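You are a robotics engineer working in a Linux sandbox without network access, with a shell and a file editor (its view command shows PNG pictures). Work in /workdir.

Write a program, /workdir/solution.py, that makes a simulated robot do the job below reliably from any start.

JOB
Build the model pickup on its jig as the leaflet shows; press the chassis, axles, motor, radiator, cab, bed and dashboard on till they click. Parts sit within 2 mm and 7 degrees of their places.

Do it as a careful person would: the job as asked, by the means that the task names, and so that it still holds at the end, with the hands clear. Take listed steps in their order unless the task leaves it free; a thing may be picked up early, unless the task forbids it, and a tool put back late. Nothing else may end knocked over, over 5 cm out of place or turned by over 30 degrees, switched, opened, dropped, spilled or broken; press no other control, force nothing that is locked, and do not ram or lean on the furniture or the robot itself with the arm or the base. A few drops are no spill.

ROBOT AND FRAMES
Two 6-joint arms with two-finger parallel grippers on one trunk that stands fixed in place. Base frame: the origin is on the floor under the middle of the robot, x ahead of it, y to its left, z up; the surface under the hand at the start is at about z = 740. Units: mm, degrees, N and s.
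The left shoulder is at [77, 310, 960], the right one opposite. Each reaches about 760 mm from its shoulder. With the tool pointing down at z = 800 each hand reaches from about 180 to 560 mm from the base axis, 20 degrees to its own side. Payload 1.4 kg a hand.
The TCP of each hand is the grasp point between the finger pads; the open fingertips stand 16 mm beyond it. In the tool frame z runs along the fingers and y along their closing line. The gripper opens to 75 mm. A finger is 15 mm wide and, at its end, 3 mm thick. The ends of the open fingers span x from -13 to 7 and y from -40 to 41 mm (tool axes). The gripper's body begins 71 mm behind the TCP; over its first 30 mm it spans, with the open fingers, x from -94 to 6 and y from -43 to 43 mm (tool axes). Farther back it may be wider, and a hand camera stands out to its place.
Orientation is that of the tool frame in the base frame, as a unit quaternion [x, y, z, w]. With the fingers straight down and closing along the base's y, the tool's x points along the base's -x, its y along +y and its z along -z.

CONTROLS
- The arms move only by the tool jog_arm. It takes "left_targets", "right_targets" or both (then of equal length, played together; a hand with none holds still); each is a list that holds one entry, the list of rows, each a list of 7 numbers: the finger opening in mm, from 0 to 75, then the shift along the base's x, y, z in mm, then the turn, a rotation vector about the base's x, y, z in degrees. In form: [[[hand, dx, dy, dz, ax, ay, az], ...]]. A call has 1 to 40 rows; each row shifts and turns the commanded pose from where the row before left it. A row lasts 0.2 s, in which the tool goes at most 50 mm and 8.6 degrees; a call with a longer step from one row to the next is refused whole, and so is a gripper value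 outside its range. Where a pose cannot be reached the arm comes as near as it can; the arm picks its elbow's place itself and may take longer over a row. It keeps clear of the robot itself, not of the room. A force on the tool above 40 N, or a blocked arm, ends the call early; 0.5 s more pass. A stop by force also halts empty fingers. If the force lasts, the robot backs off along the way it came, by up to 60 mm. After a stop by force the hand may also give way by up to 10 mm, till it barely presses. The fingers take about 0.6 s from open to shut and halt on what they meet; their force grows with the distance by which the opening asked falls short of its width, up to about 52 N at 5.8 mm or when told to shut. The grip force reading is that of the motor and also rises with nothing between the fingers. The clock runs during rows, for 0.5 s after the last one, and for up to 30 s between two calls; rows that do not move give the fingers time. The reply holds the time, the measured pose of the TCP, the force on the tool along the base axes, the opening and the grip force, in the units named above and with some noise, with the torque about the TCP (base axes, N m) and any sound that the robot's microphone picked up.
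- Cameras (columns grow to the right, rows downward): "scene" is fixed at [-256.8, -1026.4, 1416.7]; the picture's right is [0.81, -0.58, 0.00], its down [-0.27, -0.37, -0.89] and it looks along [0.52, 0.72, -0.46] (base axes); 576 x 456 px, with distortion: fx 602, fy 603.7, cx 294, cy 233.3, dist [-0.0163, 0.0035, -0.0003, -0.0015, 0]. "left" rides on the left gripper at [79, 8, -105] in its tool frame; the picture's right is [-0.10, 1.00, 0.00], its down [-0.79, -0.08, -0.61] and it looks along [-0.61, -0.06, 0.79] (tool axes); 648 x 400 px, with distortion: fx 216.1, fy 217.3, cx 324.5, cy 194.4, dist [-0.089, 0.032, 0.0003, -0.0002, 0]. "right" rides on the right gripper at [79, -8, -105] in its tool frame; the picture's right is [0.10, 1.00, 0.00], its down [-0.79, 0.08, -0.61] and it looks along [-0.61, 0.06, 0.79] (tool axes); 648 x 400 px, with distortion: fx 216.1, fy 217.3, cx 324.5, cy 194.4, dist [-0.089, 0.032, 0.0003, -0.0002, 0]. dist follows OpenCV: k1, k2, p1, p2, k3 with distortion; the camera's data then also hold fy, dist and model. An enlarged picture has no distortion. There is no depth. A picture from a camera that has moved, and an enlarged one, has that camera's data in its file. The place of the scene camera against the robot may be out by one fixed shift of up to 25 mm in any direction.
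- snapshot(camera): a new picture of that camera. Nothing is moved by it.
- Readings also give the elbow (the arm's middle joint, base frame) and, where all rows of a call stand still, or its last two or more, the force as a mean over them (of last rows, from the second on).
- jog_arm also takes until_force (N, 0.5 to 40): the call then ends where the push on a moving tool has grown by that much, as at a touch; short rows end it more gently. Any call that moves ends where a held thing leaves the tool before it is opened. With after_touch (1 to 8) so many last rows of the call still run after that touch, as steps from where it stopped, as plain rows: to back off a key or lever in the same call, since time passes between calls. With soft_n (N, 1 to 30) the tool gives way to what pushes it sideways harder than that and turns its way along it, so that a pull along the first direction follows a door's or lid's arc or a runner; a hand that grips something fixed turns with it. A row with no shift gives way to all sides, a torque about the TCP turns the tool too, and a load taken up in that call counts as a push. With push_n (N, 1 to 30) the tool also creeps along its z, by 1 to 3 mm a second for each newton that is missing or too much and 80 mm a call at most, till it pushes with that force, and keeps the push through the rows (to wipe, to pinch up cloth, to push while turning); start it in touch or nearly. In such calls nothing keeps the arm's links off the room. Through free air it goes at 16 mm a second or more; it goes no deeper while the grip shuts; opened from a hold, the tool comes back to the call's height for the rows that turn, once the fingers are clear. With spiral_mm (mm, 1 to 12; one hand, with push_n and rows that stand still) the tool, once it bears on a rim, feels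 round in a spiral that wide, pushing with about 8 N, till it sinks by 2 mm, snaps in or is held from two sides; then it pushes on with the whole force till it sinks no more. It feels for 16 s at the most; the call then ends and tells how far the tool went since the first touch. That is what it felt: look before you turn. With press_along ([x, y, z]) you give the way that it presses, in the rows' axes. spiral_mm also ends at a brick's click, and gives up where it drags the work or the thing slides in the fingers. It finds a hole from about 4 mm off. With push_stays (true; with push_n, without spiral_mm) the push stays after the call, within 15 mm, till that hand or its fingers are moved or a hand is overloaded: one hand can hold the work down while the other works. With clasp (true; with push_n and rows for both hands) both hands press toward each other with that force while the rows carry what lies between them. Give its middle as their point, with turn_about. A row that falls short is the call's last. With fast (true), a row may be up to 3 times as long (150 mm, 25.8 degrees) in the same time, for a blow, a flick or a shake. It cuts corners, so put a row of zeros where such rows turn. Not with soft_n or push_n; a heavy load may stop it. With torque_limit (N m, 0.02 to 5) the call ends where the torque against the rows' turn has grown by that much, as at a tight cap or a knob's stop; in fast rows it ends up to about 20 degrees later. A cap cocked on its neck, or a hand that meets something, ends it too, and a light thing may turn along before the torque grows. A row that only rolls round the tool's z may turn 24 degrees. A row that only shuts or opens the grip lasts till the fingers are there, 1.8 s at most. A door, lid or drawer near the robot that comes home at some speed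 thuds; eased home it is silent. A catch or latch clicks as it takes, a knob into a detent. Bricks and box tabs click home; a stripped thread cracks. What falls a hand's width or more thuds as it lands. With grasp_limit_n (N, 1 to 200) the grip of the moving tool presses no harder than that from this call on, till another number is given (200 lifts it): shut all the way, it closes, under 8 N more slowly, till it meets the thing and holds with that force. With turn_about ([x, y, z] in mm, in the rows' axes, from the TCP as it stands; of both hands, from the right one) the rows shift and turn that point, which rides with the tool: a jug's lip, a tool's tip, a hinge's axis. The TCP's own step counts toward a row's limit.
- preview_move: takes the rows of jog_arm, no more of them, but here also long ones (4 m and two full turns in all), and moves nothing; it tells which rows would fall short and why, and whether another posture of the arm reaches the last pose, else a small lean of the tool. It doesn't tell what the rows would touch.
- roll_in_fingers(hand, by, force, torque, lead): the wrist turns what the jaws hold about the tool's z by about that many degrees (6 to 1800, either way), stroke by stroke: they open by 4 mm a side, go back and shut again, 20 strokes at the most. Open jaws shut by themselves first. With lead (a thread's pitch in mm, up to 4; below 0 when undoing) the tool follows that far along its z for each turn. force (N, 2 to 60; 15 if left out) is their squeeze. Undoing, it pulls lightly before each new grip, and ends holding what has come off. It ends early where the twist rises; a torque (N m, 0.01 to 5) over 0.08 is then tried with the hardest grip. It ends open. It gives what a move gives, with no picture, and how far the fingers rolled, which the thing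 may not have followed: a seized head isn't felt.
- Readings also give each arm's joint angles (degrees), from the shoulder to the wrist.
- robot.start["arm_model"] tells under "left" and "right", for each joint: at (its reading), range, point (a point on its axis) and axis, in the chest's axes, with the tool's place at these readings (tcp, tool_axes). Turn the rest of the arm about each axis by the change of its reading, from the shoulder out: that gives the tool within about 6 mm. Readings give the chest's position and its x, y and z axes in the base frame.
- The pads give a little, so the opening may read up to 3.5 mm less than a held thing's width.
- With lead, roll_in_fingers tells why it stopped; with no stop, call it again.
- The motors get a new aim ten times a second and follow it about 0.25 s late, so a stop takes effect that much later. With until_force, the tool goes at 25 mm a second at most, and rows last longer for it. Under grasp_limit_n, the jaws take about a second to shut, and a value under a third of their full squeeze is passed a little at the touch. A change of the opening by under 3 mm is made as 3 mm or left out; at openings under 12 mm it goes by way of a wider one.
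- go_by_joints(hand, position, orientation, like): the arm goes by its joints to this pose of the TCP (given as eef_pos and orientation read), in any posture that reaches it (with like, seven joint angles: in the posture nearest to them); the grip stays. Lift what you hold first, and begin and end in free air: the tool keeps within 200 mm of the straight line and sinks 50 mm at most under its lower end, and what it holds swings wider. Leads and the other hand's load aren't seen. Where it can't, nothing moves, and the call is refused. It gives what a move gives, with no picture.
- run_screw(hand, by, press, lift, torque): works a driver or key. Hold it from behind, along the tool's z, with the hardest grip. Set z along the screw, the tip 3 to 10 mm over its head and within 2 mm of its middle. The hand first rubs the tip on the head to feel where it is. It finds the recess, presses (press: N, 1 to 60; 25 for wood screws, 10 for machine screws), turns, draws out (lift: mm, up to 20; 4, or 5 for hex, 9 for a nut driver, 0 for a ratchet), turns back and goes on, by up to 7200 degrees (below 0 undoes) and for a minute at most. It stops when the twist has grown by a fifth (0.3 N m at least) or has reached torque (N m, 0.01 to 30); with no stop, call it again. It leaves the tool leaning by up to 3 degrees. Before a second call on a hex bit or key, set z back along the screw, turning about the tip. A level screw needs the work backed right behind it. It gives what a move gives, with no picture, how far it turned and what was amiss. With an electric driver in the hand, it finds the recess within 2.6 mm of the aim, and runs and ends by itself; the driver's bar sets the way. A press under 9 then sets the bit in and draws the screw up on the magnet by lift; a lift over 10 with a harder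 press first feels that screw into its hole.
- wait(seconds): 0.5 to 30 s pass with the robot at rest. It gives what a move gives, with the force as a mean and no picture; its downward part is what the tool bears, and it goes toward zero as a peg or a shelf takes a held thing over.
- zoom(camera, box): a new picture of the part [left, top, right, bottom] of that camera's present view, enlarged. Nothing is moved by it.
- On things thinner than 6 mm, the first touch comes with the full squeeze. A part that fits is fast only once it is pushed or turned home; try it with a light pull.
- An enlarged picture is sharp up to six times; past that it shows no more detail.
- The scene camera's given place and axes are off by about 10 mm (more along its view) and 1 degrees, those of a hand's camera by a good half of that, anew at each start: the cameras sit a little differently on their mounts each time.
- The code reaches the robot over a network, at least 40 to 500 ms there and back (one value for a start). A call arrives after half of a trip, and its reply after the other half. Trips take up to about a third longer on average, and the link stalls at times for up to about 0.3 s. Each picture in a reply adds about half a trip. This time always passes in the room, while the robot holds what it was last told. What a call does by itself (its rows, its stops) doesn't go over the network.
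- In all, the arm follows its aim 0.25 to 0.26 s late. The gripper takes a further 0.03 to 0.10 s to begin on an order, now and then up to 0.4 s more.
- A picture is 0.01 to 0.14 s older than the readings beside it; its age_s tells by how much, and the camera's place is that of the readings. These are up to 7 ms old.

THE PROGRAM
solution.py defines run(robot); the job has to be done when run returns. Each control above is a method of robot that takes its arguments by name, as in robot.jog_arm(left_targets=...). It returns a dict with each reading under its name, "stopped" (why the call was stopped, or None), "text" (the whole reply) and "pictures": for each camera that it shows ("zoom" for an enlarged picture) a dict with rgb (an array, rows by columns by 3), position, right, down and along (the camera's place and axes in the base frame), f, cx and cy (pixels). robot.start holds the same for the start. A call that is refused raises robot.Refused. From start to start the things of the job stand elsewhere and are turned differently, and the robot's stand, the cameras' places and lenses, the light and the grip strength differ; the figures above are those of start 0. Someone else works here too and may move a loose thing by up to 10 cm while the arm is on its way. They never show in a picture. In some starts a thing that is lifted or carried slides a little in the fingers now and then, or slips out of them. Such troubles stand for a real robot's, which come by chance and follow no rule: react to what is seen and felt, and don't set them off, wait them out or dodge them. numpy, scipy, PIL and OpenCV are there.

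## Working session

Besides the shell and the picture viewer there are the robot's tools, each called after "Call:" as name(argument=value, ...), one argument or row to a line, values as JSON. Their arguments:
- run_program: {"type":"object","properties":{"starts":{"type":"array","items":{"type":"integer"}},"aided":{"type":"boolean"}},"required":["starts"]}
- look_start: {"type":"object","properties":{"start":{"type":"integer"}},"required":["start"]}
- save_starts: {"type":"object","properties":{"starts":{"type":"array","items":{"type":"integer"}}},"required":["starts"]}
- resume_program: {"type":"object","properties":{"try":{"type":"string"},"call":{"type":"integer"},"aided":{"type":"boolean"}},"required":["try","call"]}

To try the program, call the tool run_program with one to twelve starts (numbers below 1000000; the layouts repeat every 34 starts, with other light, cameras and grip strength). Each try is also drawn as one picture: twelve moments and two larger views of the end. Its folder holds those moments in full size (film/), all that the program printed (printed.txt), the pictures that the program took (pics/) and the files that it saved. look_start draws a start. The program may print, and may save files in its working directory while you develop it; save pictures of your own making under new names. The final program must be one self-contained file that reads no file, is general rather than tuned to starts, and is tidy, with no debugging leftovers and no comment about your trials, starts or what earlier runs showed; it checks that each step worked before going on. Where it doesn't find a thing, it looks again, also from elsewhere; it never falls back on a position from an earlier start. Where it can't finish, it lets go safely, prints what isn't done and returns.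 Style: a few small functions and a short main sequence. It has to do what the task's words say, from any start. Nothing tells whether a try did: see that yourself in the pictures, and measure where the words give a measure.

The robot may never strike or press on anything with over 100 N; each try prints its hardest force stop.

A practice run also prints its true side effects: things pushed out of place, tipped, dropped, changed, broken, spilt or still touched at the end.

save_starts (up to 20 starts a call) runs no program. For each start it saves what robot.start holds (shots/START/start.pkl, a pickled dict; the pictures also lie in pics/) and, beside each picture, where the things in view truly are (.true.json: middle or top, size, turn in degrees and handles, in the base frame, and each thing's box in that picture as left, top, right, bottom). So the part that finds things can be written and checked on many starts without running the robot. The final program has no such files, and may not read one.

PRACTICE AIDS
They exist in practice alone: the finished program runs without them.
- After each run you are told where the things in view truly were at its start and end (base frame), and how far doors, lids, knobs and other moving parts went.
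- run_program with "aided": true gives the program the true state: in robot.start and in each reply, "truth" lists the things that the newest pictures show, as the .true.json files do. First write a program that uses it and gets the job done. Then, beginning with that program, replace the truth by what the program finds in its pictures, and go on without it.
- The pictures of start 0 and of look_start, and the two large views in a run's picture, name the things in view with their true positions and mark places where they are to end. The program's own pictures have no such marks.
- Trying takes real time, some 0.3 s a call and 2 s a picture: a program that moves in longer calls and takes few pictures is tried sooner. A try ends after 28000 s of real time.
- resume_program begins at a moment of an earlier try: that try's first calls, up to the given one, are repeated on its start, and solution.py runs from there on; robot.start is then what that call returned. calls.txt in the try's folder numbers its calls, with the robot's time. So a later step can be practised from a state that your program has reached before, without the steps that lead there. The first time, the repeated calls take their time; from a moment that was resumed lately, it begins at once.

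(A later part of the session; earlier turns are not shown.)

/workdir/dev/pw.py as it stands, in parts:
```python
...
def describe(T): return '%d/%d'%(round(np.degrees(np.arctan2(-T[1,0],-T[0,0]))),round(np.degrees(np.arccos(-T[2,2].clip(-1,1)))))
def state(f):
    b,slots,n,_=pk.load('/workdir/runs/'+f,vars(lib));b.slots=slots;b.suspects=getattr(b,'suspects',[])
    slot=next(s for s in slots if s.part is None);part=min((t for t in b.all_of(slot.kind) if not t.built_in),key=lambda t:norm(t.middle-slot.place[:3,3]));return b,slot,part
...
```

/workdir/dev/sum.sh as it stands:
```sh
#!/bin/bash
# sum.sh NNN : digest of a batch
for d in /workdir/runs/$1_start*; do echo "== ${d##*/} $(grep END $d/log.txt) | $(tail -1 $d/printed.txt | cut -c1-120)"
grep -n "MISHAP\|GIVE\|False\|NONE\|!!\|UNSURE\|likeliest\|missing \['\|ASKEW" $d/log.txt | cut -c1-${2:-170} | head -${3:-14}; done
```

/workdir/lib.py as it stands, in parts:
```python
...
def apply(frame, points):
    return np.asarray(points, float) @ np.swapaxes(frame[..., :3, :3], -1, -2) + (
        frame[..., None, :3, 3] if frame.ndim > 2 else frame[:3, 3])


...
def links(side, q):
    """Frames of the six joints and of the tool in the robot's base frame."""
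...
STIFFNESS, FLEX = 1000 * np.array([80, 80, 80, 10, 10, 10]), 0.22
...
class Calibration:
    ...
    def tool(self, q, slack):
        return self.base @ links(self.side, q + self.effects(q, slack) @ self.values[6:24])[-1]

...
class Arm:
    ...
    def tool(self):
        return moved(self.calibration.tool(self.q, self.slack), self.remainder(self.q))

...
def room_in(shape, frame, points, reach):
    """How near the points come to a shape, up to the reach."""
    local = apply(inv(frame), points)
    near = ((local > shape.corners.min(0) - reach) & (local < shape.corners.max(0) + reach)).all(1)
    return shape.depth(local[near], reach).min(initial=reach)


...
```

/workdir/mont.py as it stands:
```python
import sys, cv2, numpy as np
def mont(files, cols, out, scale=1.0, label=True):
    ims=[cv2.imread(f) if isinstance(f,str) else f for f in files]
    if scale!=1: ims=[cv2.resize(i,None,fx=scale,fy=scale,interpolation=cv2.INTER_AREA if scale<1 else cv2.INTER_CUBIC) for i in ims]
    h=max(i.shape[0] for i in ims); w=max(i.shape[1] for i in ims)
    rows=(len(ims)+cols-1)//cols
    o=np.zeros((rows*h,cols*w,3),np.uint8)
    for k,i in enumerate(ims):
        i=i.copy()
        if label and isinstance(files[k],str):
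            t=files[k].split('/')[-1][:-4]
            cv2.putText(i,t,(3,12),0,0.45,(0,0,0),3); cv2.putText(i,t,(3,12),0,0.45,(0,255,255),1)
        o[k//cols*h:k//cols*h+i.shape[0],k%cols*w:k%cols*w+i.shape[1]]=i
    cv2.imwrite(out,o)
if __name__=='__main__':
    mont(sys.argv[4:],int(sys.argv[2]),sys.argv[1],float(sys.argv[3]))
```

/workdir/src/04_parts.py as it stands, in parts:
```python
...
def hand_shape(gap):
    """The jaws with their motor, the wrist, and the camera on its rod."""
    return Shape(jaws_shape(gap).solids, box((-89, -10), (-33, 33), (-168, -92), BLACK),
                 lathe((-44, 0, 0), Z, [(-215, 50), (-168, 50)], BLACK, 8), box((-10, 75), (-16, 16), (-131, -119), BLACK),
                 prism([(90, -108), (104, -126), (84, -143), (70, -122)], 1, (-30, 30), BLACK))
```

```bash
cd /workdir && bash dev/sum.sh 049 170 45 | cut -c1-190 | head -150
```

```text
== 049_start47 END call 1645 clock 2197 real 1465 cpu 168 MB 827 | The pickup is built.
3:    likeliest 4 q0.79 (215,0,18) up1.00 | q0.79 (215,0,18) up1.00 | q0.74 (215,0,18) up1.00 | q0.74 (215,0,18) up1.00
296:    likeliest 2 q0.56 (61,-194,8) up1.00 | q0.48 (54,-188,8) up1.00 | q0.33 (61,-194,9) up-0.77 | q0.30 (59,-196,11) up-0.02
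297:    likeliest 4 q0.57 (61,-194,8) up1.00 | q0.56 (61,-194,8) up1.00 | q0.49 (54,-188,8) up1.00 | q0.30 (61,-194,9) up-0.77
508:    creep enter 1 [-0.6  2.1 16.1] False
523:    likeliest 3 q0.81 (173,97,47) up1.00 | q0.32 (174,105,21) up1.00 | q0.30 (166,87,25) up1.00 | q0.04 (157,66,6) up-0.00
524:  inspect 181 wheel True q0.81 [173.1  97.6  47.3] up1.00 ASKEW [-0.1 -0.  -0.2 -0.8  0.3 -0.2] 3 views 18s 
529:    likeliest 3 q0.80 (173,-88,47) up1.00 | q0.36 (177,-78,28) up1.00 | q0.24 (173,-96,19) up1.00 | q0.02 (182,-104,3) up-0.00
530:  inspect 184 wheel True q0.80 [173.1 -88.3  47. ] up1.00 ASKEW [-0.5 -0.1 -0.5 -0.2  0.   0.2] 3 views 8s 
532:    likeliest 3 q0.69 (258,-87,47) up1.00 | q0.33 (271,-72,22) up1.00 | q0.07 (256,-102,24) up1.00 | q0.00 (289,-70,23) up1.00
533:  inspect 185 wheel True q0.69 [258.9 -87.5  47.1] up1.00 ASKEW [ 1.3  0.4 -0.4  1.2 -0.7 -0.3] 3 views 10s 
541:    likeliest 3 q0.64 (215,10,95) up1.00 | q0.64 (215,10,95) up1.00
542:  inspect 190 windshield True q0.64 [215.8  10.4  96. ] up1.00 ASKEW [ 0.2 -0.9  0.2 -1.1  1.  -0.5] 3 views 13s 
550:    likeliest 3 q0.77 (215,118,50) up1.00 | q0.63 (215,115,50) up1.00 | q0.22 (240,114,7) up0.00 | q0.17 (245,114,8) up1.00
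551:  inspect 195 bumper True q0.77 [215.1 118.6  50.5] up1.00 ASKEW [-0.4  0.1  0.1 -0.6  0.1 -0.1] 3 views 13s 
553:    likeliest 3 q0.62 (215,-118,50) up1.00 | q0.55 (215,-115,50) up1.00 | q0.11 (240,-126,6) up1.00 | q0.08 (253,-123,8) up1.00
554:  inspect 196 bumper True q0.62 [ 215.9 -118.4   50.2] up1.00 ASKEW [ 0.2  0.6 -0.2  1.2  0.1  0.1] 3 views 10s 
== 049_start48 END call 1895 clock 2759 real 1828 cpu 246 MB 848 | The pickup is built.
3:    likeliest 4 q0.73 (215,0,18) up1.00 | q0.73 (215,0,19) up1.00 | q0.68 (215,0,18) up1.00 | q0.68 (215,0,18) up1.00
205:    likeliest 2 q0.57 (134,211,19) up1.00 | q0.57 (134,211,19) up1.00 | q0.48 (134,211,19) up1.00 | q0.47 (134,211,20) up1.00
206:    likeliest 4 q0.56 (134,211,20) up1.00 | q0.56 (134,211,20) up1.00 | q0.39 (134,211,20) up1.00 | q0.07 (132,206,6) up0.02
290:    likeliest 2 q0.56 (211,179,17) up1.00 | q0.56 (211,179,17) up1.00 | q0.33 (212,179,17) up1.00 | q0.33 (212,179,17) up1.00
291:    likeliest 4 q0.61 (211,179,17) up1.00 | q0.61 (211,179,17) up1.00 | q0.33 (212,179,17) up1.00 | q0.19 (213,185,14) up0.04
314:  plan dashboard NONE 5.3s
315:  plan dashboard NONE 4.6s
316:  plan dashboard NONE 4.8s
317:  aside dashboard NONE
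372:    likeliest 3 q0.61 (214,11,95) up1.00 | q0.61 (214,11,95) up1.00
373:  inspect 112 windshield True q0.61 [214.9  11.5  95.5] up1.00 ASKEW [  0.    0.2  -0.1  -0.6   0.5 179.9] 3 views 12s 
393:    likeliest 3 q0.66 (215,-78,56) up1.00 | q0.55 (215,-78,56) up1.00 | q0.11 (244,-105,29) up0.02 | q0.11 (244,-102,30) up-0.01
394:  inspect 121 bed True q0.66 [215.3 -78.6  56.1] up1.00 ASKEW [ 0.1 -0.2  1.  -0.4 -0.2 -0.2] 3 views 9s 
524:    creep enter 1 [ 0.3  1.3 15.6] False
566:    creep enter 1 [ 0.2  0.2 15.8] False
582:  MISHAP 1663 it does not go onto its pegs ['carry', 'mount']
591:    likeliest 4 q0.70 (90,-196,7) up1.00 | q0.70 (90,-196,7) up1.00 | q0.63 (90,-195,7) up1.00 | q0.58 (90,-193,7) up1.00
611:    likeliest 3 q0.74 (170,98,47) up1.00 | q0.23 (175,87,23) up1.00 | q0.23 (167,106,21) up1.00 | q-0.02 (162,123,12) up-0.00
612:  inspect 187 wheel True q0.74 [171.   98.2  47.4] up1.00 ASKEW [-1.7 -0.2 -0.1 -3.7 -0.  -0.1] 3 views 14s 
617:    likeliest 3 q0.75 (172,-88,47) up1.00 | q0.13 (168,-80,20) up1.00 | q0.03 (167,-96,23) up1.00 | q-0.03 (160,-92,8) up0.00
618:  inspect 190 wheel True q0.75 [172.3 -88.   47.4] up1.00 ASKEW [-1.1 -0.4 -0.  -1.6  0.1  0.2] 3 views 11s 
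626:    likeliest 3 q0.66 (228,-28,68) up1.00 | q0.23 (227,-26,67) up1.00 | q-0.78 (249,1,6) up-0.65 | q-0.89 (251,2,6) up-0.65
627:  inspect 195 seat True q0.66 [228.8 -28.4  68.5] up1.00 ASKEW [-0.3 -0.1 -0.3 -0.7  0.7 -0. ] 3 views 14s 
638:    likeliest 3 q0.71 (215,119,49) up1.00 | q0.61 (215,116,49) up1.00 | q0.18 (246,112,8) up1.00 | q0.19 (246,113,7) up0.02
639:    likeliest 4 q0.70 (215,119,50) up1.00 | q0.70 (215,119,50) up1.00 | q0.65 (215,119,45) up-1.00 | q0.59 (215,116,49) up1.00
640:  inspect 202 bumper True q0.70 [215.2 119.3  50. ] up1.00 ASKEW [-0.2  0.5 -0.4  0.6 -0.1  0.2] 5 views 20s 
642:    likeliest 3 q0.66 (215,-118,50) up1.00 | q0.59 (215,-115,50) up1.00 | q0.06 (184,-110,8) up1.00 | q0.07 (182,-111,7) up-0.01
643:    likeliest 4 q0.62 (215,-118,50) up1.00 | q0.62 (215,-118,50) up1.00 | q0.56 (215,-115,50) up1.00 | q0.58 (215,-118,45) up-1.00
644:  inspect 203 bumper True q0.62 [ 215.3 -118.5   50.1] up1.00 ASKEW [ 0.2 -0.  -0.3  1.7  0.   0. ] 5 views 23s 
== 049_start49 END call 1577 clock 2129 real 1444 cpu 300 MB 822 | Not built in: radiator, cab, seat, seat, dashboard, windshield, bed, tank, roll bar, bumper, bumper.
3:    likeliest 4 q0.79 (215,0,18) up1.00 | q0.79 (215,0,18) up1.00 | q0.73 (215,0,18) up1.00 | q0.73 (215,0,18) up1.00
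6:    likeliest 2 q0.15 (265,-196,29) up-0.02 | q0.12 (274,-180,33) up-0.02 | q0.08 (273,-182,32) up0.01 | q0.07 (269,-198,30) up0.02
7:    likeliest 4 q0.70 (279,-218,9) up-1.00 | q0.59 (279,-219,9) up-1.00 | q0.16 (272,-199,30) up0.05 | q0.13 (271,-183,33) up0.02
236:    creep set_down 1 [ 0.8  1.6 17.1] False
267:    creep set_down 1 [-0.5  2.3 14.5] False
298:    creep set_down 1 [ 0.3  2.3 14.5] False
329:    creep set_down 1 [ 1.6  0.3 15.3] False
360:    creep set_down 1 [ 2.3 -0.4 16.3] False
391:    creep set_down 1 [ 2.4 -0.7 15.4] False
422:    creep set_down 1 [ 1.2  0.3 14.3] False
453:    creep set_down 1 [ 1.6  1.  15.3] False
484:    creep set_down 1 [ 3.5 -1.8 18.7] False
515:    creep set_down 1 [ 2.8 -0.5 16.2] False
== 049_start50 END call 2409 clock 4259 real 2966 cpu 981 MB 856 | The pickup is built.
3:    likeliest 4 q0.78 (215,0,18) up1.00 | q0.78 (215,0,18) up1.00 | q0.71 (215,0,18) up1.00 | q0.71 (215,0,18) up1.00
6:    likeliest 2 q-0.11 (142,142,19) up1.00 | q-0.12 (143,143,19) up1.00
7:    likeliest 4 q-0.11 (144,143,19) up1.00 | q-0.11 (141,141,19) up1.00 | q-0.86 (196,149,111) up0.11 | q-0.88 (218,119,87) up0.51
8:  inspect 2 motor False q0.69 [144.3 144.1  19.1] up1.00  [0. 0. 0. 0. 0. 0.] 4 views 25s 
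178:    likeliest 2 q0.09 (161,107,19) up1.00 | q0.05 (161,105,20) up-0.79 | q0.02 (160,107,19) up1.00 | q0.04 (155,109,19) up-0.79
179:    likeliest 4 q0.25 (204,105,64) up0.77 | q0.18 (193,93,68) up0.37 | q0.17 (195,96,74) up0.43 | q0.01 (159,107,19) up1.00
180:  inspect 57 motor False q0.69 [144.3 144.1  19.1] up1.00  [0. 0. 0. 0. 0. 0.] 4 views 21s 
198:    likeliest 2 q0.58 (104,1,6) up0.01 | q0.57 (104,1,6) up0.01 | q0.31 (104,0,6) up-0.04 | q0.26 (104,0,7) up0.02
199:    likeliest 4 q0.61 (104,0,7) up0.01 | q0.61 (104,0,7) up0.01 | q0.31 (104,0,7) up-0.03 | q0.24 (105,0,7) up0.03
370:    likeliest 3 q0.61 (215,10,95) up1.00 | q0.61 (215,10,95) up1.00
371:  inspect 120 windshield True q0.61 [215.4  10.6  95.3] up1.00 ASKEW [-0.  -0.5 -0.4 -0.4  0.2  0.1] 3 views 14s 
511:    likeliest 3 q0.71 (170,98,47) up1.00 | q0.41 (174,89,27) up1.00 | q0.25 (173,109,23) up1.00
512:  inspect 172 wheel True q0.71 [171.   98.7  47.4] up1.00 ASKEW [-2.5  0.5  0.  -1.  -0.2  0.8] 3 views 14s 
513:  inspect 173 wheel True q0.71 [171.   98.5  47.3] up1.00 ASKEW [-2.5  0.3 -0.2  0.7 -0.3  1. ] 2 views 8s 
535:    likeliest 3 q0.79 (170,-87,47) up1.00 | q0.36 (169,-81,21) up1.00 | q0.28 (168,-99,24) up1.00 | q0.08 (148,-91,20) up1.00
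536:  inspect 183 wheel True q0.79 [170.1 -87.6  47.3] up1.00 ASKEW [-3.8  0.  -0.2  0.7  0.2 -0.8] 3 views 12s 
537:  inspect 184 wheel True q0.85 [170.2 -87.7  46.9] up1.00 ASKEW [-3.6 -0.  -0.5 -2.6  0.6 -0.1] 2 views 6s 
548:    fit 189 see_load q0.06 [ 0.5 -0.8  0.  -2.4 -1.4  0.1] UNSURE
549:  !! 1576 jog_arm new stopped in row 1 (left hand): the held thing left the tool; the commanded pose is now the measured one
550:  MISHAP 1576 the jig has moved ['carry', 'mount', 'see_truck']
559:    likeliest 2 q-0.12 (180,-224,20) up-1.00
560:    likeliest 4 q0.13 (178,-153,67) up-0.04 | q-0.11 (180,-224,20) up-1.00 | q-0.75 (205,-188,79) up-0.15 | q-0.82 (186,-203,113) up-0.22
561:  inspect 198 wheel False q0.85 [ 180.9 -221.3   23.1] up-1.00  [0. 0. 0. 0. 0. 0.] 4 views 14s 
563:    likeliest 4 q0.85 (277,-100,8) up-0.00 | q0.85 (277,-100,8) up-0.01 | q0.11 (275,-106,22) up1.00 | q0.11 (274,-93,17) up1.00
578:    likeliest 4 q0.67 (43,328,23) up1.00 | q0.67 (43,328,23) up0.83
579:  inspect 204 wheel True q0.67 [ 43.4 328.6  23.2] up1.00  [ 0.1 -0.7  0.1  0.  -0.2 -1. ] 4 views 18s UNSURE
600:    likeliest 3 q0.15 (225,-83,18) up1.00 | q0.08 (217,-100,44) up1.00 | q-0.01 (229,-107,22) up1.00 | q-0.03 (229,-93,23) up1.00
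601:    likeliest 4 q0.32 (185,-79,90) up-0.19 | q0.26 (181,-71,86) up-0.73 | q0.15 (225,-81,13) up1.00 | q0.06 (214,-101,45) up1.00
602:  inspect 214 wheel False q0.69 [ 221.7 -101.    47.5] up1.00 ASKEW [0. 0. 0. 0. 0. 0.] 5 views 19s 
603:  MISHAP 1823 it is not in its place ['check', 'height_in']
604:    likeliest 2 q0.06 (238,-110,18) up1.00 | q0.04 (219,-102,45) up0.99 | q0.01 (222,-88,22) up1.00 | q-0.09 (220,-61,27) up1.00
605:    likeliest 4 q0.22 (184,-74,80) up-0.11 | q0.08 (225,-88,19) up1.00 | q0.03 (219,-101,45) up0.99 | q0.00 (238,-110,18) up1.00
606:  inspect 215 wheel False q0.69 [ 221.7 -101.    47.5] up1.00 ASKEW [0. 0. 0. 0. 0. 0.] 4 views 15s 
607:  stock 217 look_around 36s missing ['wheel'] clutter 6430  suspects wheel q33 (63,-100) wheel q65 (26,-101) wheel q30 (329,78) wheel q28 (327,188)
608:    likeliest 4 q0.74 (25,-101,7) up0.01 | q0.70 (25,-101,7) up-0.01 | q0.15 (27,-115,18) up1.00 | q0.13 (61,-98,6) up-0.01
609:    likeliest 4 q0.74 (26,-101,8) up-0.00 | q0.74 (26,-101,8) up0.01 | q0.24 (61,-100,9) up0.01 | q-0.86 (66,-109,31) up1.00
611:    likeliest 4 q0.70 (26,-101,9) up-0.01 | q0.70 (26,-101,9) up-0.01 | q0.17 (63,-97,5) up0.01 | q0.12 (31,-94,18) up1.00
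625:    creep pick 1 [ 3.6 12.  10.1] False
630:  MISHAP 1947 the fingers met something ['carry', 'pick']
631:    likeliest 4 q0.71 (14,-107,8) up0.01 | q0.71 (14,-107,8) up-0.01 | q0.19 (51,-116,4) up0.03 | q0.13 (32,-113,21) up1.00
632:    likeliest 4 q0.73 (14,-107,9) up0.01 | q0.73 (14,-107,9) up0.00 | q0.43 (48,-115,12) up0.00 | q0.21 (42,-122,13) up1.00
637:    creep pick 1 [ 6.2 -9.8 12.2] False
642:  MISHAP 1990 the fingers met something ['carry', 'pick']
643:    likeliest 4 q0.73 (9,-105,8) up-0.01 | q0.73 (9,-105,8) up-0.01 | q0.17 (45,-117,10) up-0.03 | q-0.77 (42,-110,32) up1.00
648:    creep pick 7 [1.2 3.1 2.4] False
== 049_start77 END call 1087 clock 1533 real 1075 cpu 216 MB 571 | Not built in: radiator, cab, seat, seat, dashboard, windshield, bed, tank, roll bar, bumper, bumper.
3:    likeliest 4 q0.76 (215,0,18) up1.00 | q0.76 (215,0,18) up1.00 | q0.70 (215,0,18) up1.00 | q0.70 (215,0,18) up1.00
189:  !! 608 jog_arm new stopped in row 2 (right hand): the force on the tool passed its limit at 41 N (the readings are from after the stop); the commanded pose is now t
190:    creep set_down 2 [ 3.3  1.8 68. ] False
197:    likeliest 2 q0.14 (320,-278,6) up0.02 | q0.12 (320,-326,20) up1.00 | q0.05 (338,-301,6) up0.03 | q0.02 (321,-280,7) up0.00
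198:    likeliest 4 q0.09 (321,-326,21) up1.00 | q0.02 (320,-278,5) up0.01 | q0.02 (321,-279,9) up-0.01 | q-0.01 (338,-301,6) up0.03
199:  inspect 67 radiator False q0.70 [ 335.7 -294.7   20.4] up1.00  [0. 0. 0. 0. 0. 0.] 4 views 16s 
200:  stock 69 look_around 11s missing ['radiator'] clutter 1213  suspects 
201:  stock 70 take_stock 73s missing ['radiator'] clutter 1461 cab q74 (269,-190); seat q68 (16,-220); seat q75 (77,-196); dashboard q72 (132,-169); windshield q81 (145,
202:  MISHAP 736 no radiator is to be seen ['locate']
203:  stock 71 take_stock 80s missing ['radiator'] clutter 3254 cab q68 (269,-189); seat q74 (16,-221); seat q75 (77,-195); dashboard q76 (132,-169); windshield q74 (146,
204:    likeliest 2 q0.21 (302,158,20) up1.00 | q0.21 (332,123,22) up1.00 | q0.16 (318,134,19) up1.00 | q0.17 (331,126,22) up1.00
205:    likeliest 4 q0.35 (321,154,24) up0.72 | q0.31 (324,159,23) up0.14 | q0.30 (317,165,24) up0.55 | q0.25 (334,122,21) up1.00
206:  inspect 71 radiator False q0.32 [327.  125.9  22.4] up1.00  [0. 0. 0. 0. 0. 0.] 4 views 21s 
207:  MISHAP 849 no radiator is to be seen ['locate']
208:  stock 73 take_stock 72s missing ['radiator'] clutter 3510 cab q69 (269,-189); seat q73 (15,-221); seat q75 (77,-196); dashboard q75 (132,-169); windshield q74 (146,
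209:    likeliest 2 q0.24 (318,157,20) up1.00 | q0.22 (318,155,20) up1.00 | q0.16 (319,136,21) up1.00 | q0.12 (325,123,21) up1.00
210:    likeliest 4 q0.41 (327,153,18) up0.67 | q0.41 (320,100,24) up0.37 | q0.38 (321,136,24) up0.57 | q0.36 (332,145,13) up-0.52
211:  inspect 73 radiator False q0.31 [324.6 123.6  21.7] up1.00  [0. 0. 0. 0. 0. 0.] 4 views 22s 
212:  MISHAP 959 no radiator is to be seen ['locate']
213:  stock 75 take_stock 73s missing ['radiator'] clutter 3163 cab q71 (269,-189); seat q73 (16,-221); seat q75 (77,-196); dashboard q76 (132,-169); windshield q73 (146,
214:    likeliest 2 q0.24 (318,157,20) up1.00 | q0.22 (332,123,22) up1.00 | q0.17 (318,134,19) up1.00 | q0.17 (331,126,22) up1.00
215:    likeliest 4 q0.48 (327,169,19) up0.61 | q0.39 (323,156,22) up0.56 | q0.39 (326,110,20) up0.49 | q0.35 (326,104,19) up-0.27
216:    likeliest 2 q0.23 (315,181,7) up0.01 | q0.18 (320,181,8) up0.00 | q0.14 (327,171,22) up0.66 | q0.03 (328,167,20) up0.58
217:    likeliest 4 q0.19 (315,181,7) up0.01 | q0.16 (326,172,20) up0.65 | q0.14 (319,181,8) up-0.01 | q0.02 (328,167,21) up0.54
218:  inspect 75 radiator False q0.48 [327.8 169.7  19.8] up0.61 ASKEW [ 15.8  35.4   5.5 -67.1  32.3 155.2] 4 views 37s 
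219:  MISHAP 1086 no radiator is to be seen ['locate']
== 049_start85 END call 1588 clock 1954 real 1412 cpu 239 MB 852 | The pickup is built.
3:    likeliest 4 q0.77 (215,0,18) up1.00 | q0.77 (215,0,18) up1.00 | q0.71 (215,0,18) up1.00 | q0.71 (215,0,18) up1.00
190:    likeliest 2 q0.55 (44,208,6) up0.04 | q0.55 (44,208,6) up0.04 | q0.29 (44,209,7) up-0.08 | q0.25 (44,209,6) up0.02
191:    likeliest 4 q0.55 (44,208,7) up0.06 | q0.51 (43,207,6) up-0.04 | q0.30 (44,209,7) up-0.06 | q0.25 (44,209,5) up0.02
355:    likeliest 2 q0.43 (104,-380,8) up1.00 | q0.40 (104,-379,10) up0.99 | q0.40 (104,-379,10) up0.99 | q0.45 (104,-377,11) up-0.99
356:    likeliest 4 q0.71 (104,-377,11) up0.99 | q0.59 (104,-377,11) up0.99 | q0.37 (104,-379,10) up0.99 | q0.41 (104,-377,11) up-0.99
357:  inspect 117 bed True q0.71 [ 104.1 -377.    11.4] up0.99 ASKEW [-0.2  2.4  0.6  4.4 -2.6 86.5] 4 views 17s 
436:  inspect 149 bumper True q0.58 [125.6 357.8   8.4] up1.00  [ -0.3   0.8   0.9  -1.    4.8 179.9] 2 views 9s UNSURE
469:    likeliest 3 q0.69 (172,98,47) up1.00 | q0.23 (171,106,22) up1.00 | q0.15 (173,87,23) up1.00 | q-0.00 (147,81,9) up-0.01
470:  inspect 161 wheel True q0.69 [172.9  98.2  47.3] up1.00 ASKEW [-0.5  0.  -0.1  2.3 -0.  -0.4] 3 views 14s 
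472:    likeliest 3 q0.75 (257,98,47) up1.00 | q0.18 (264,89,27) up1.00 | q0.08 (266,107,21) up1.00 | q-0.93 (259,88,1) up-0.00
473:  inspect 162 wheel True q0.75 [257.4  98.4  47.2] up1.00 ASKEW [-0.   0.2 -0.3  2.3 -0.  -0.3] 3 views 15s 
475:    likeliest 3 q0.78 (172,-87,46) up1.00 | q0.34 (175,-79,24) up1.00 | q0.30 (172,-95,23) up1.00 | q0.03 (180,-105,6) up-0.00
476:  inspect 163 wheel True q0.78 [172.  -87.8  46.3] up1.00 ASKEW [-1.3  0.  -1.2 -2.4  0.4 -0.1] 3 views 19s 
480:    likeliest 3 q0.76 (258,-87,47) up1.00 | q0.37 (255,-82,21) up1.00 | q0.34 (260,-96,26) up1.00 | q-0.01 (277,-58,9) up-0.00
481:  inspect 166 wheel True q0.76 [258.1 -87.9  47. ] up1.00 ASKEW [ 0.7  0.  -0.5  2.9  0.1 -0.3] 3 views 12s 
```

```bash
cd /workdir && sed -n 222,250p runs/049_start49/log.txt | cut -c1-230; echo; sed -n 178,196p runs/049_start77/log.txt | cut -c1-260; ls runs/049_start49/ runs/049_start49/film | head -60 | tr '\n' ' '
```

```text
    creep set_down 2 [-0.6  0.3 -0.3] True
      straight set_down across 0.0 along -1.5 (plain 0.5 -3.0)
      straight let_go across 1.8 along -7.2 (plain 1.7 -4.5)
  inspect 65 radiator True q0.60 [74.  28.5  6.9] up-0.01  [-0.9 -0.1  0.6  1.8  0.6 -0.3] 2 views 9s 
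  plan radiator right w35.6 o[14, 8] 90/41>-120/38 regrip [ 254.9 -330.2] m45,22 6.1s
    fit 66 pick q0.60 [-0.3  0.5  0.1 -0.9 -0.3  0.1] 
    creep pick 2 [-0.4 -1.3 -0.6] True
    creep pick 2 [-0.   0.5 -0.1] True
    creep pick 2 [ 0.3  1.  -0.1] True
    fit 67 see_load q0.62 [-0.5  0.   0.1  0.1 -0.2  0.3] 
      straight pick across 1.6 along -3.3 (plain 3.2 -2.1)
    picked 757 gap 35.3 held [ 0.5  0.5 -1.1 -0.1 -0.1 -0.4]
    fit 68 see_load q0.55 [ 0.1 -0.  -0.2  0.2 -0.1 -0. ] 
      straight set_down across 0.1 along -10.9 (plain 4.3 -12.6)
    creep set_down 1 [ 0.8  1.6 17.1] False
      758 travel rows 34 dt 8.1 aim [-24.6  36.5 117.9  22.   53.3  94.4] lead [ 0.22  0.01  0.79 -0.61 -0.32  0.38] off [ 2.4 -3.2  1.6] F [ 0.5 -0.5  1.7]
      766 set_down rows 6 dt 2.2 aim [-24.2  41.2 119.   16.   53.1  95. ] lead [ 0.43  1.95  0.5  -1.6  -0.11  0.82] off [ 3.4 -4.7 11.9] F [-4.7 -1.   8. ]
      767 creep rows 5 dt 1.7 aim [-24.   44.2 118.4  14.4  53.3  95.1] lead [ 1.3   3.61  0.19 -2.77  3.55  1.83] off [ 5.  -3.9 29.1] F [-11.8  -0.4  15.3]
      straight set_down across 0.2 along -2.1 (plain 6.4 -31.2)
      straight let_go across 18.5 along -22.2 (plain 3.1 1.7)
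  inspect 69 radiator True q0.64 [ 268.4 -305.1    7.1] up-0.00  [  1.7   1.6   7.3 -79.8  41.8   3.5] 2 views 15s 
  plan radiator right w35.6 o[14, 14] 65/1>-60/1 regrip [  80.3 -103.3] m45,22 16.4s
    fit 70 pick q0.61 [-0.2  0.2 -0.1 -0.7  0.1  0. ] 
    creep pick 1 [0.8 1.  2.1] True
    creep pick 1 [ 1.6  0.8 -0.6] True
    creep pick 1 [-0.6 -0.4 -0.5] True
    fit 71 see_load q0.77 [-0.7 -0.2 -0.1  1.3 -0.7 -0.1] 
      straight pick across 4.2 along -3.9 (plain 3.3 -2.7)
    picked 804 gap 35.3 held [-0.7  0.6 -1.4  0.1 -1.5  0.1]

  inspect 63 radiator True q0.70 [179.  208.    7.1] up0.01  [-0.4 -1.1  0.5  0.3 -0.7 -0.4] 2 views 10s 
  plan radiator right w35.6 o[14, 14] 60/40>-120/38 regrip [ 329.9 -300.2] m66,23 9.8s
    fit 64 pick q0.59 [-0.2 -0.2  0.1  0.1  0.1 -0.3] 
    creep pick 2 [0.5 0.9 0.8] True
    creep pick 1 [ 0.1  0.1 -0.8] True
    creep pick 1 [-0.6 -0.2 -0.6] True
    fit 65 see_load q0.70 [-0.2  0.2  0.1  0.3 -0.  -0. ] 
      straight pick across 2.7 along -6.9 (plain 4.2 -4.2)
    picked 603 gap 35.3 held [ 0.1  0.2 -0.6 -0.1 -0.2  0.1]
    fit 66 see_load q0.58 [ 0.   0.  -0.1  0.1 -0.  -0. ] 
      straight set_down across 0.5 along -56.9 (plain 4.3 -88.3)
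  !! 608 jog_arm new stopped in row 2 (right hand): the force on the tool passed its limit at 41 N (the readings are from after the stop); the commanded pose is now the measured one
    creep set_down 2 [ 3.3  1.8 68. ] False
      604 travel rows 33 dt 8.0 aim [-28.7  54.7  81.1  45.3  52.9  95.2] lead [ 0.01  3.44  0.9  -4.51  1.11 -0.22] off [ 0.7  1.8 31.8] F [-8.9  5.9 11.2]
      607 set_down rows 10 dt 3.5 aim [-28.9  61.9  82.   37.3  54.3  94.8] lead [  0.28   9.39   2.01 -12.43   4.42  -0.47] off [ 5.4  3.7 88.2] F [-15.3   6.6  32.3]
      608 creep rows 12 dt 1.1 aim [-29.3  51.6  79.5  51.8  48.6  95.6] lead [0. 0. 0. 0. 0. 0.] off [0. 0. 0.] F [ 0.8 -1.1  1.3]
      609 creep rows 10 dt 2.7 aim [-28.9  56.1  80.4  45.4  51.3  95.3] lead [ 0.17  4.29  0.63 -4.18  1.6  -0.  ] off [ 2.5  0.3 38.6] F [-11.7   5.1  19.2]
      straight set_down across 0.0 along -2.0 (plain 2.7 -40.6)
      straight let_go across 19.1 along -23.2 (plain 12.2 6.9)
runs/049_start49/: bearings.pkl calls.txt film film.png log.txt o pics printed.txt s0278.pkl s0335.pkl s0387.pkl s0442.pkl s0493.pkl s0496.pkl s0540.pkl s0543.pkl s0585.pkl s0588.pkl s0630.pkl s0633.pkl s0673.pkl s0715.pkl s0770.pkl s0812.pkl s0849.pkl s0890.pkl s0933.pkl s0980.pkl s1027.pkl s1076.pkl s1119.pkl s1171.pkl s1219.pkl s1262.pkl s1300.pkl s1344.pkl s1385.pkl s1443.pkl s1486.pkl s1540.pkl solution.py stock001.pkl  runs/049_start49/film: 00_0s.png 01_51s.png 02_108s.png 03_173s.png 04_307s.png 05_465s.png 06_749s.png 07_925s.png 08_1149s.png 09_1422s.png 10_1757s.png 11_2129s.png 
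```

```bash
cd /workdir && cat src/01_geometry.py; sed -n 1,400p src/04_parts.py | grep -n "LEAFLET\|def hand_shape\|def jaws_shape" ; grep -n "def hand_shape" -A32 src/03_shapes.py src/04_parts.py src/07_kinds.py | cut -c1-200
```

```text
"""Builds the model pickup on its jig.

The world frame is that of the cutting mat: the origin lies in the middle of its near edge, x points
away from the robot, y to the left, z up from its top. The mat's grid tells where a hand's camera
truly is, and shape models of the parts, fitted to the edges in the pictures, tell where the parts are.
Lengths are in mm, angles in degrees.
"""
import itertools
from dataclasses import dataclass, field
from functools import cached_property, lru_cache

import cv2
import numpy as np
from scipy.optimize import milp
from scipy.spatial import ConvexHull, cKDTree
from scipy.spatial.transform import Rotation

cv2.setNumThreads(1)
norm = np.linalg.norm
X, Y, Z = np.eye(3)


# ---------------------------------------------------------------- poses

def turn(vector):
    """Rotation matrix of a rotation vector."""
    return Rotation.from_rotvec(np.radians(vector).reshape(-1, 3)).as_matrix().reshape(*np.shape(vector), 3)


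def turn_of(matrix):
    """Rotation vector of a rotation matrix or of a pose."""
    return np.degrees(Rotation.from_matrix(matrix[..., :3, :3]).as_rotvec())


def pose(place=(0, 0, 0), rotation=np.eye(3)):
    place, rotation = np.asarray(place, float), np.asarray(rotation)
    out = np.zeros(np.broadcast_shapes(place.shape[:-1], rotation.shape[:-2]) + (4, 4))
    out[..., :3, :3], out[..., :3, 3], out[..., 3, 3] = rotation, place, 1
    return out


def spin(axis, angle, place=(0, 0, 0)):
    """Pose at a place, turned about the x, y or z axis (0, 1, 2); takes arrays of angles."""
    angle = np.radians(angle)
    out = np.zeros(np.shape(angle) + (3, 3))
    i, j = (axis + 1) % 3, (axis + 2) % 3
    out[..., axis, axis] = 1
    out[..., i, i] = out[..., j, j] = np.cos(angle)
    out[..., j, i], out[..., i, j] = np.sin(angle), -np.sin(angle)
    return pose(place, out)


def inv(frame):
    back = np.swapaxes(frame[..., :3, :3], -1, -2)
    return pose(-(back @ frame[..., :3, 3:])[..., 0], back)


def apply(frame, points):
    return np.asarray(points, float) @ np.swapaxes(frame[..., :3, :3], -1, -2) + (
        frame[..., None, :3, 3] if frame.ndim > 2 else frame[:3, 3])


def moved(frame, step):
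    """The pose shifted by step[:3] and turned about its own origin by step[3:], in the outer axes."""
    step = np.asarray(step, float)
    rotation = frame[..., :3, :3] if step.shape[-1] == 3 else turn(step[..., 3:]) @ frame[..., :3, :3]
    return pose(frame[..., :3, 3] + step[..., :3], rotation)


def step_to(start, goal):
    """The step that moves one pose to another."""
    rotation = goal[..., :3, :3] @ np.swapaxes(start[..., :3, :3], -1, -2)
    return np.concatenate([goal[..., :3, 3] - start[..., :3, 3], turn_of(rotation)], -1)


def unit(vector):
    return vector / np.maximum(norm(vector, axis=-1, keepdims=True), 1e-9)


def tool_down(place, yaw=0, lean=0, sideways=0):
    """Tool pose with the fingers down; a positive lean swings them ahead, away from the camera."""
    return spin(2, yaw, place) @ spin(1, -np.asarray(lean)) @ spin(0, sideways) @ spin(1, 180)


# ---------------------------------------------------------------- arm kinematics (side: 1 right, -1 left)

JOINT_LOW = np.array([-148, -88, 2, -88, 2, -118.0])
JOINT_HIGH = np.array([173, 118, 175, 88, 178, 118.0])
STRETCHED = 22
TCP_FROM_WRIST = np.array([44.2, 0, 166.2])


def shoulder(side):
    return np.array([60, -300 * side, 960.1])


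def links(side, q):
    """Frames of the six joints and of the tool in the robot's base frame."""
    q = np.moveaxis(np.asarray(q, float), -1, 0)
    steps = [spin(2, side * q[0], shoulder(side)), spin(1, q[1], (20, 0, 0)), spin(1, q[2], (0, 0, 264)),
             spin(1, q[3], (-60, 0, 245)), spin(0, side * (q[4] - 90), (0, 0, 74)), spin(2, side * q[5]),
             pose(TCP_FROM_WRIST)]
    return list(itertools.accumulate(steps, np.matmul))


def joints_for(side, tool):
    """Joint angles for tool poses in the base frame; beyond its reach the elbow is at its stop."""
    wrist = tool[..., :3, 3] - tool[..., :3, :3] @ TCP_FROM_WRIST - shoulder(side)
    heading = np.arctan2(wrist[..., 1], wrist[..., 0])
    local = spin(2, -np.degrees(heading)) @ tool
    x, z = local[..., :3, 0], local[..., :3, 2]
    pitch = np.arctan2(z[..., 0], z[..., 2]) % (2 * np.pi)
    out = np.hypot(wrist[..., 0], wrist[..., 1]) - 20 - 74 * np.sin(pitch)
    up = wrist[..., 2] - 74 * np.cos(pitch)
    upper, fore, crank = 264.0, np.hypot(60, 245), np.arctan2(60, 245)
    cosine = (out ** 2 + up ** 2 - upper ** 2 - fore ** 2) / (2 * upper * fore)
    bend = np.where(cosine < 1, np.arccos(np.clip(cosine, -1, 1)), -crank)
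    lift = np.arctan2(out, up) - np.arctan2(fore * np.sin(bend), upper + fore * np.cos(bend))
    level = np.stack([np.cos(pitch), 0 * pitch, -np.sin(pitch)], -1)
    roll = np.arctan2((x * np.cross(z, level)).sum(-1), (x * level).sum(-1))
    return np.degrees(np.stack([side * heading, lift, bend + crank, pitch - lift - bend - crank,
                                np.pi / 2 - side * np.arcsin(np.clip(z[..., 1], -1, 1)), side * roll], -1))


def joint_margin(q):
    """How far the joints are from their stops and the arm from being stretched out."""
    return np.minimum(np.minimum(q - JOINT_LOW, JOINT_HIGH - q).min(-1), q[..., 2] - STRETCHED)
111:def jaws_shape(gap):
120:def hand_shape(gap):
src/04_parts.py:120:def hand_shape(gap):
src/04_parts.py-121-    """The jaws with their motor, the wrist, and the camera on its rod."""
src/04_parts.py-122-    return Shape(jaws_shape(gap).solids, box((-89, -10), (-33, 33), (-168, -92), BLACK),
src/04_parts.py-123-                 lathe((-44, 0, 0), Z, [(-215, 50), (-168, 50)], BLACK, 8), box((-10, 75), (-16, 16), (-131, -119), BLACK),
src/04_parts.py-124-                 prism([(90, -108), (104, -126), (84, -143), (70, -122)], 1, (-30, 30), BLACK))
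```

```bash
cd /workdir && export OMP_NUM_THREADS=1 OPENBLAS_NUM_THREADS=1; cat dev/pw.py; head -3 runs/049_start49/log.txt | cut -c1-900; head -2 runs/049_start77/log.txt | cut -c1-900; grep -n "LEAFLET" src/*.py | cut -c1-220; ls runs/049_start77/*.pkl | tr '\n' ' '
```

```text
"""offline: costs of the grips for the next slot. usage: pw.py run/sNNNN.pkl [x y z of part]"""
import sys,time;sys.path[:0]=['/workdir','/workdir/dev']
import lib,pk
from lib import *
np.set_printoptions(precision=1,suppress=True,linewidth=200)
def describe(T): return '%d/%d'%(round(np.degrees(np.arctan2(-T[1,0],-T[0,0]))),round(np.degrees(np.arccos(-T[2,2].clip(-1,1)))))
def state(f):
    b,slots,n,_=pk.load('/workdir/runs/'+f,vars(lib));b.slots=slots;b.suspects=getattr(b,'suspects',[])
    slot=next(s for s in slots if s.part is None);part=min((t for t in b.all_of(slot.kind) if not t.built_in),key=lambda t:norm(t.middle-slot.place[:3,3]));return b,slot,part
def told(m): return 'NONE' if m is None else '%s w%.1f o%s %s>%s %s m%.0f,%.0f'%(m.arm.name,m.width,[round(o-m.width) for o in m.openings],describe(m.source@m.grip),describe(m.target@m.grip),'last' if m.last else 'regrip %s'%m.target[:2,3],m.arm.margin(m.source@m.grip),m.arm.margin(m.target@m.grip))
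if __name__=='__main__':
    b,slot,part=state(sys.argv[1]);kind=part.kind;points=b.points(part);print(part.middle,slot.place[:3,3],b.arms[0].calibration.base[:3,3],[ (t.kind.name,t.middle) for t in b.things if t.kind in(LEAFLET,RACK)])
    grips=kind.turns[:,None]@grips_of(kind)[0]
    for name,S in(('start',Stage(b,kind,points,part.pose@grips)),('goal',Stage(b,kind,points,slot.place@grips,way=slot.way,care=2))):
        c0=S.costs.copy();S.check_all();print(name)
        for g in range(len(S.grips)):
            if S.grips[g][0,1]<0: continue
            print(' grip',g,S.grips[g][:3,2],S.grips[g][:3,3],'c%.1f'%grips_of(kind)[2][g],*['%s %s raw %.1f now %.1f |'%(b.arms[a].name,describe(S.tools[c0[:,a,g].argmin(),g]),c0[:,a,g].min(),S.costs[:,a,g].min()) for a in(0,1)]) if np.isfinite(c0[:,:,g]).any() and S.grips[g][2,2]>-2 else 0
  bearings 10 views; leaflet (array([331.3,   0.5,  -0.2]), array([-0.1, -0.1, -0. ]), np.float64(0.88))
  stock 1 take_stock 185s missing [] clutter 2539 jig q77 (215,0); rack q64 (214,300); chassis q75 (85,0); axle q76 (242,172); axle q68 (255,226); wheel q69 (284,301); wheel q71 (238,301); wheel q73 (192,300); wheel q77 (146,300); motor q61 (372,260); radiator q74 (18,242) up-0.00; cab q69 (237,-165); seat q80 (64,-196); seat q71 (277,78); dashboard q69 (296,10); windshield q65 (7,-82); bed q50 (124,-383); tank q63 (343,-309); roll bar q76 (23,-319); bumper q77 (14,135); bumper q62 (289,377) up0.99 suspects 
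    likeliest 4 q0.79 (215,0,18) up1.00 | q0.79 (215,0,18) up1.00 | q0.73 (215,0,18) up1.00 | q0.73 (215,0,18) up1.00
  bearings 9 views; leaflet (array([331.3,   0.8,  -0.5]), array([-0.1, -0.1, -0.1]), np.float64(0.81))
  stock 1 take_stock 154s missing [] clutter 1213 jig q78 (214,0); rack q65 (215,300); chassis q77 (87,11); axle q77 (255,174); axle q80 (303,37); wheel q67 (284,301); wheel q65 (238,301); wheel q74 (192,300); wheel q73 (146,300); motor q68 (145,195); radiator q73 (12,209) up0.00; cab q76 (250,-160); seat q75 (77,-195); seat q73 (15,-220); dashboard q77 (132,-169); windshield q78 (146,-269); bed q75 (208,-275); tank q69 (152,-377); roll bar q69 (80,-349); bumper q77 (65,228); bumper q70 (90,353) suspects 
src/07_kinds.py:42:LEAFLET = Kind("leaflet", leaflet_shape())
src/10_survey.py:13:    guesses = [guess for _, guess in space.guesses(LEAFLET, np.ones_like(space.seen), 30) if guess[0, 0] > 0.7][:2]
src/10_survey.py:14:    found = [examine(LEAFLET, guess @ pose(shift * Y), views, ()) for guess in guesses for shift in range(-60, 61, 20)]
src/10_survey.py:44:    spots, views = spots[room_from(bench.all_of(LEAFLET), spots) > 0], list(views)
runs/049_start77/bearings.pkl runs/049_start77/s0178.pkl runs/049_start77/s0211.pkl runs/049_start77/s0250.pkl runs/049_start77/s0293.pkl runs/049_start77/s0337.pkl runs/049_start77/s0340.pkl runs/049_start77/s0382.pkl runs/049_start77/s0385.pkl runs/049_start77/s0439.pkl runs/049_start77/s0442.pkl runs/049_start77/s0490.pkl runs/049_start77/s0493.pkl runs/049_start77/s0535.pkl runs/049_start77/s0573.pkl runs/049_start77/s0612.pkl runs/049_start77/s0736.pkl runs/049_start77/s0849.pkl runs/049_start77/s0959.pkl runs/049_start77/stock001.pkl runs/049_start77/stock069.pkl runs/049_start77/stock070.pkl runs/049_start77/stock071.pkl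 runs/049_start77/stock073.pkl runs/049_start77/stock075.pkl 
```

```bash
cd /workdir && python mont.py /tmp/m.png 2 1.2 runs/049_start49/film/07_925s.png runs/049_start49/film/09_1422s.png runs/049_start77/film/06_*.png runs/049_start77/film/07_*.png; ls runs/049_start77/film | tr '\n' ' '; sed -n '604,610p' runs/049_start77/calls.txt | cut -c1-100
```

```text
00_0s.png 01_41s.png 02_92s.png 03_131s.png 04_247s.png 05_339s.png 06_523s.png 07_717s.png 08_904s.png 09_1071s.png 10_1327s.png 11_1533s.png 604 900.4 s jog_arm
605 900.6 s snapshot
606 901.0 s zoom
607 903.9 s jog_arm
608 905.0 s jog_arm
609 907.7 s jog_arm
610 908.9 s jog_arm
```

View /workdir/runs/049_start77/film/08_904s.png

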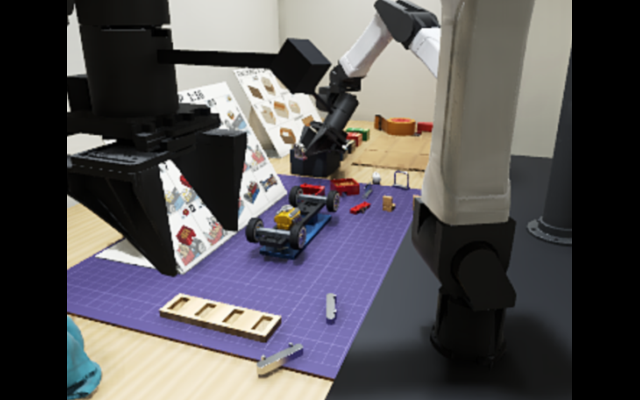

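```bash
cd /workdir && export OMP_NUM_THREADS=1 OPENBLAS_NUM_THREADS=1; grep -n "def leaflet_shape" -A10 src/04_parts.py; sed -n 100,124p src/04_parts.py; cat > /tmp/a.py <<'E'
import sys;sys.path.insert(0,'/workdir/dev')
from pw import *
for f,aim,lead in (('049_start77/s0612.pkl',[-28.7,54.7,81.1,45.3,52.9,95.2],[0.01,3.44,0.9,-4.51,1.11,-0.22]),('049_start77/s0612.pkl',[-28.9,61.9,82.,37.3,54.3,94.8],[0.28,9.39,2.01,-12.43,4.42,-0.47]),('049_start49/s0770.pkl',[-24.,44.2,118.4,14.4,53.3,95.1],[1.3,3.61,0.19,-2.77,3.55,1.83]),('049_start49/s0770.pkl',[-24.2,41.2,119.,16.,53.1,95.],[0.43,1.95,0.5,-1.6,-0.11,0.82])):
    b,slot,part=state(f);a=b.arms[0];q=np.array(aim)-lead;T=a.calibration.tool(q,0);h=hand_shape(36)
    print(f,T[:3,3],describe(T),'cam',(T@a.calibration.mount)[:3,3],[(t.kind.name,round(room_in(h,T,apply(t.pose,t.kind.shape.cloud),40),1)) for t in b.things if room_in(h,T,apply(t.pose,t.kind.shape.cloud),40)<40])
    F=[a.calibration.base@x for x in links(1,q)];print('  joints',[x[:3,3] for x in F[2:6]])
    tau=np.radians(lead)*STIFFNESS;print('  tau Nm',tau/1000)
E
python /tmp/a.py
```

```text
106:def leaflet_shape():
107-    return Shape([Solid(apply(spin(1, 30), box((0, 3), (-210, 210), (6, 307), WHITE)[0].corners), WHITE)])
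108-
109-
110-@lru_cache(None)
111-def jaws_shape(gap):
112-    """The jaws in the tool's frame. A finger's sections are: z, its back in x, and its inner and outer face in y."""
113-    sections = [(16, -7, 0, 2.8), (-13, -32, 0, 8), (-34, -57, 1.8, 17), (-50, -93, 3, 25), (-72, -96, 3, 26)]
114-    fingers = [Solid([(x, side * (gap / 2 + y), z) for z, back, *ys in pair for x in (back, 6) for y in ys], BLACK)
115-               for side in (1, -1) for pair in zip(sections, sections[1:])]
116-    return Shape(fingers, box((-98, 8), (-47, 47), (-92, -62), BLACK))


def rack_shape():
    return Shape(box((-87.1, 87.1), (-23.8, 23.8), (0, 12.2), WOOD))


def leaflet_shape():
    return Shape([Solid(apply(spin(1, 30), box((0, 3), (-210, 210), (6, 307), WHITE)[0].corners), WHITE)])


@lru_cache(None)
def jaws_shape(gap):
    """The jaws in the tool's frame. A finger's sections are: z, its back in x, and its inner and outer face in y."""
    sections = [(16, -7, 0, 2.8), (-13, -32, 0, 8), (-34, -57, 1.8, 17), (-50, -93, 3, 25), (-72, -96, 3, 26)]
    fingers = [Solid([(x, side * (gap / 2 + y), z) for z, back, *ys in pair for x in (back, 6) for y in ys], BLACK)
               for side in (1, -1) for pair in zip(sections, sections[1:])]
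    return Shape(fingers, box((-98, 8), (-47, 47), (-92, -62), BLACK))


@lru_cache(None)
def hand_shape(gap):
    """The jaws with their motor, the wrist, and the camera on its rod."""
    return Shape(jaws_shape(gap).solids, box((-89, -10), (-33, 33), (-168, -92), BLACK),
                 lathe((-44, 0, 0), Z, [(-215, 50), (-168, 50)], BLACK, 8), box((-10, 75), (-16, 16), (-131, -119), BLACK),
                 prism([(90, -108), (104, -126), (84, -143), (70, -122)], 1, (-30, 30), BLACK))
049_start77/s0612.pkl [ 327.4 -304.7   86.4] -120/39 cam [ 317.8 -309.3  215.2] [('radiator', np.float64(27.4))]
  joints [array([  68.5, -318.5,  379.1]), array([ 266.6, -425.3,  265.1]), array([ 266.5, -424.5,  191.1]), array([ 266.5, -424.5,  191.1])]
  tau Nm [ 0.   4.8  1.3 -0.8  0.2 -0. ]
049_start77/s0612.pkl [ 326.8 -304.7   82.5] -121/41 cam [ 316.8 -314.   211. ] [('radiator', np.float64(24.0))]
  joints [array([  70.8, -321.9,  374.6]), array([ 266.2, -429.2,  256.6]), array([ 265. , -427.7,  182.6]), array([ 265. , -427.7,  182.6])]
  tau Nm [ 0.4 13.1  2.8 -2.2  0.8 -0.1]
049_start49/s0770.pkl [ 252.9 -334.6   38.7] -119/42 cam [ 241.2 -340.2  167.7] [('radiator', np.float64(-1.4)), ('cab', np.float64(35.3)), ('bed', np.float64(8.9)), ('tank', np.float64(33.3))]
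  joints [array([  41.2, -391.4,  414.1]), array([ 177.7, -452.5,  211. ]), array([ 184.3, -454.8,  137.3]), array([ 184.3, -454.8,  137.3])]
  tau Nm [ 1.8  5.   0.3 -0.5  0.6  0.3]
049_start49/s0770.pkl [ 252.6 -336.6   37.2] -119/38 cam [ 244.  -335.3  166.6] [('radiator', np.float64(-1.5)), ('cab', np.float64(35.8)), ('bed', np.float64(9.3)), ('tank', np.float64(32.3))]
  joints [array([  37.8, -387.4,  418. ]), array([ 178.3, -448.6,  217.7]), array([ 185.7, -451.1,  144.1]), array([ 185.7, -451.1,  144.1])]
  tau Nm [ 0.6  2.7  0.7 -0.3 -0.   0.1]
```

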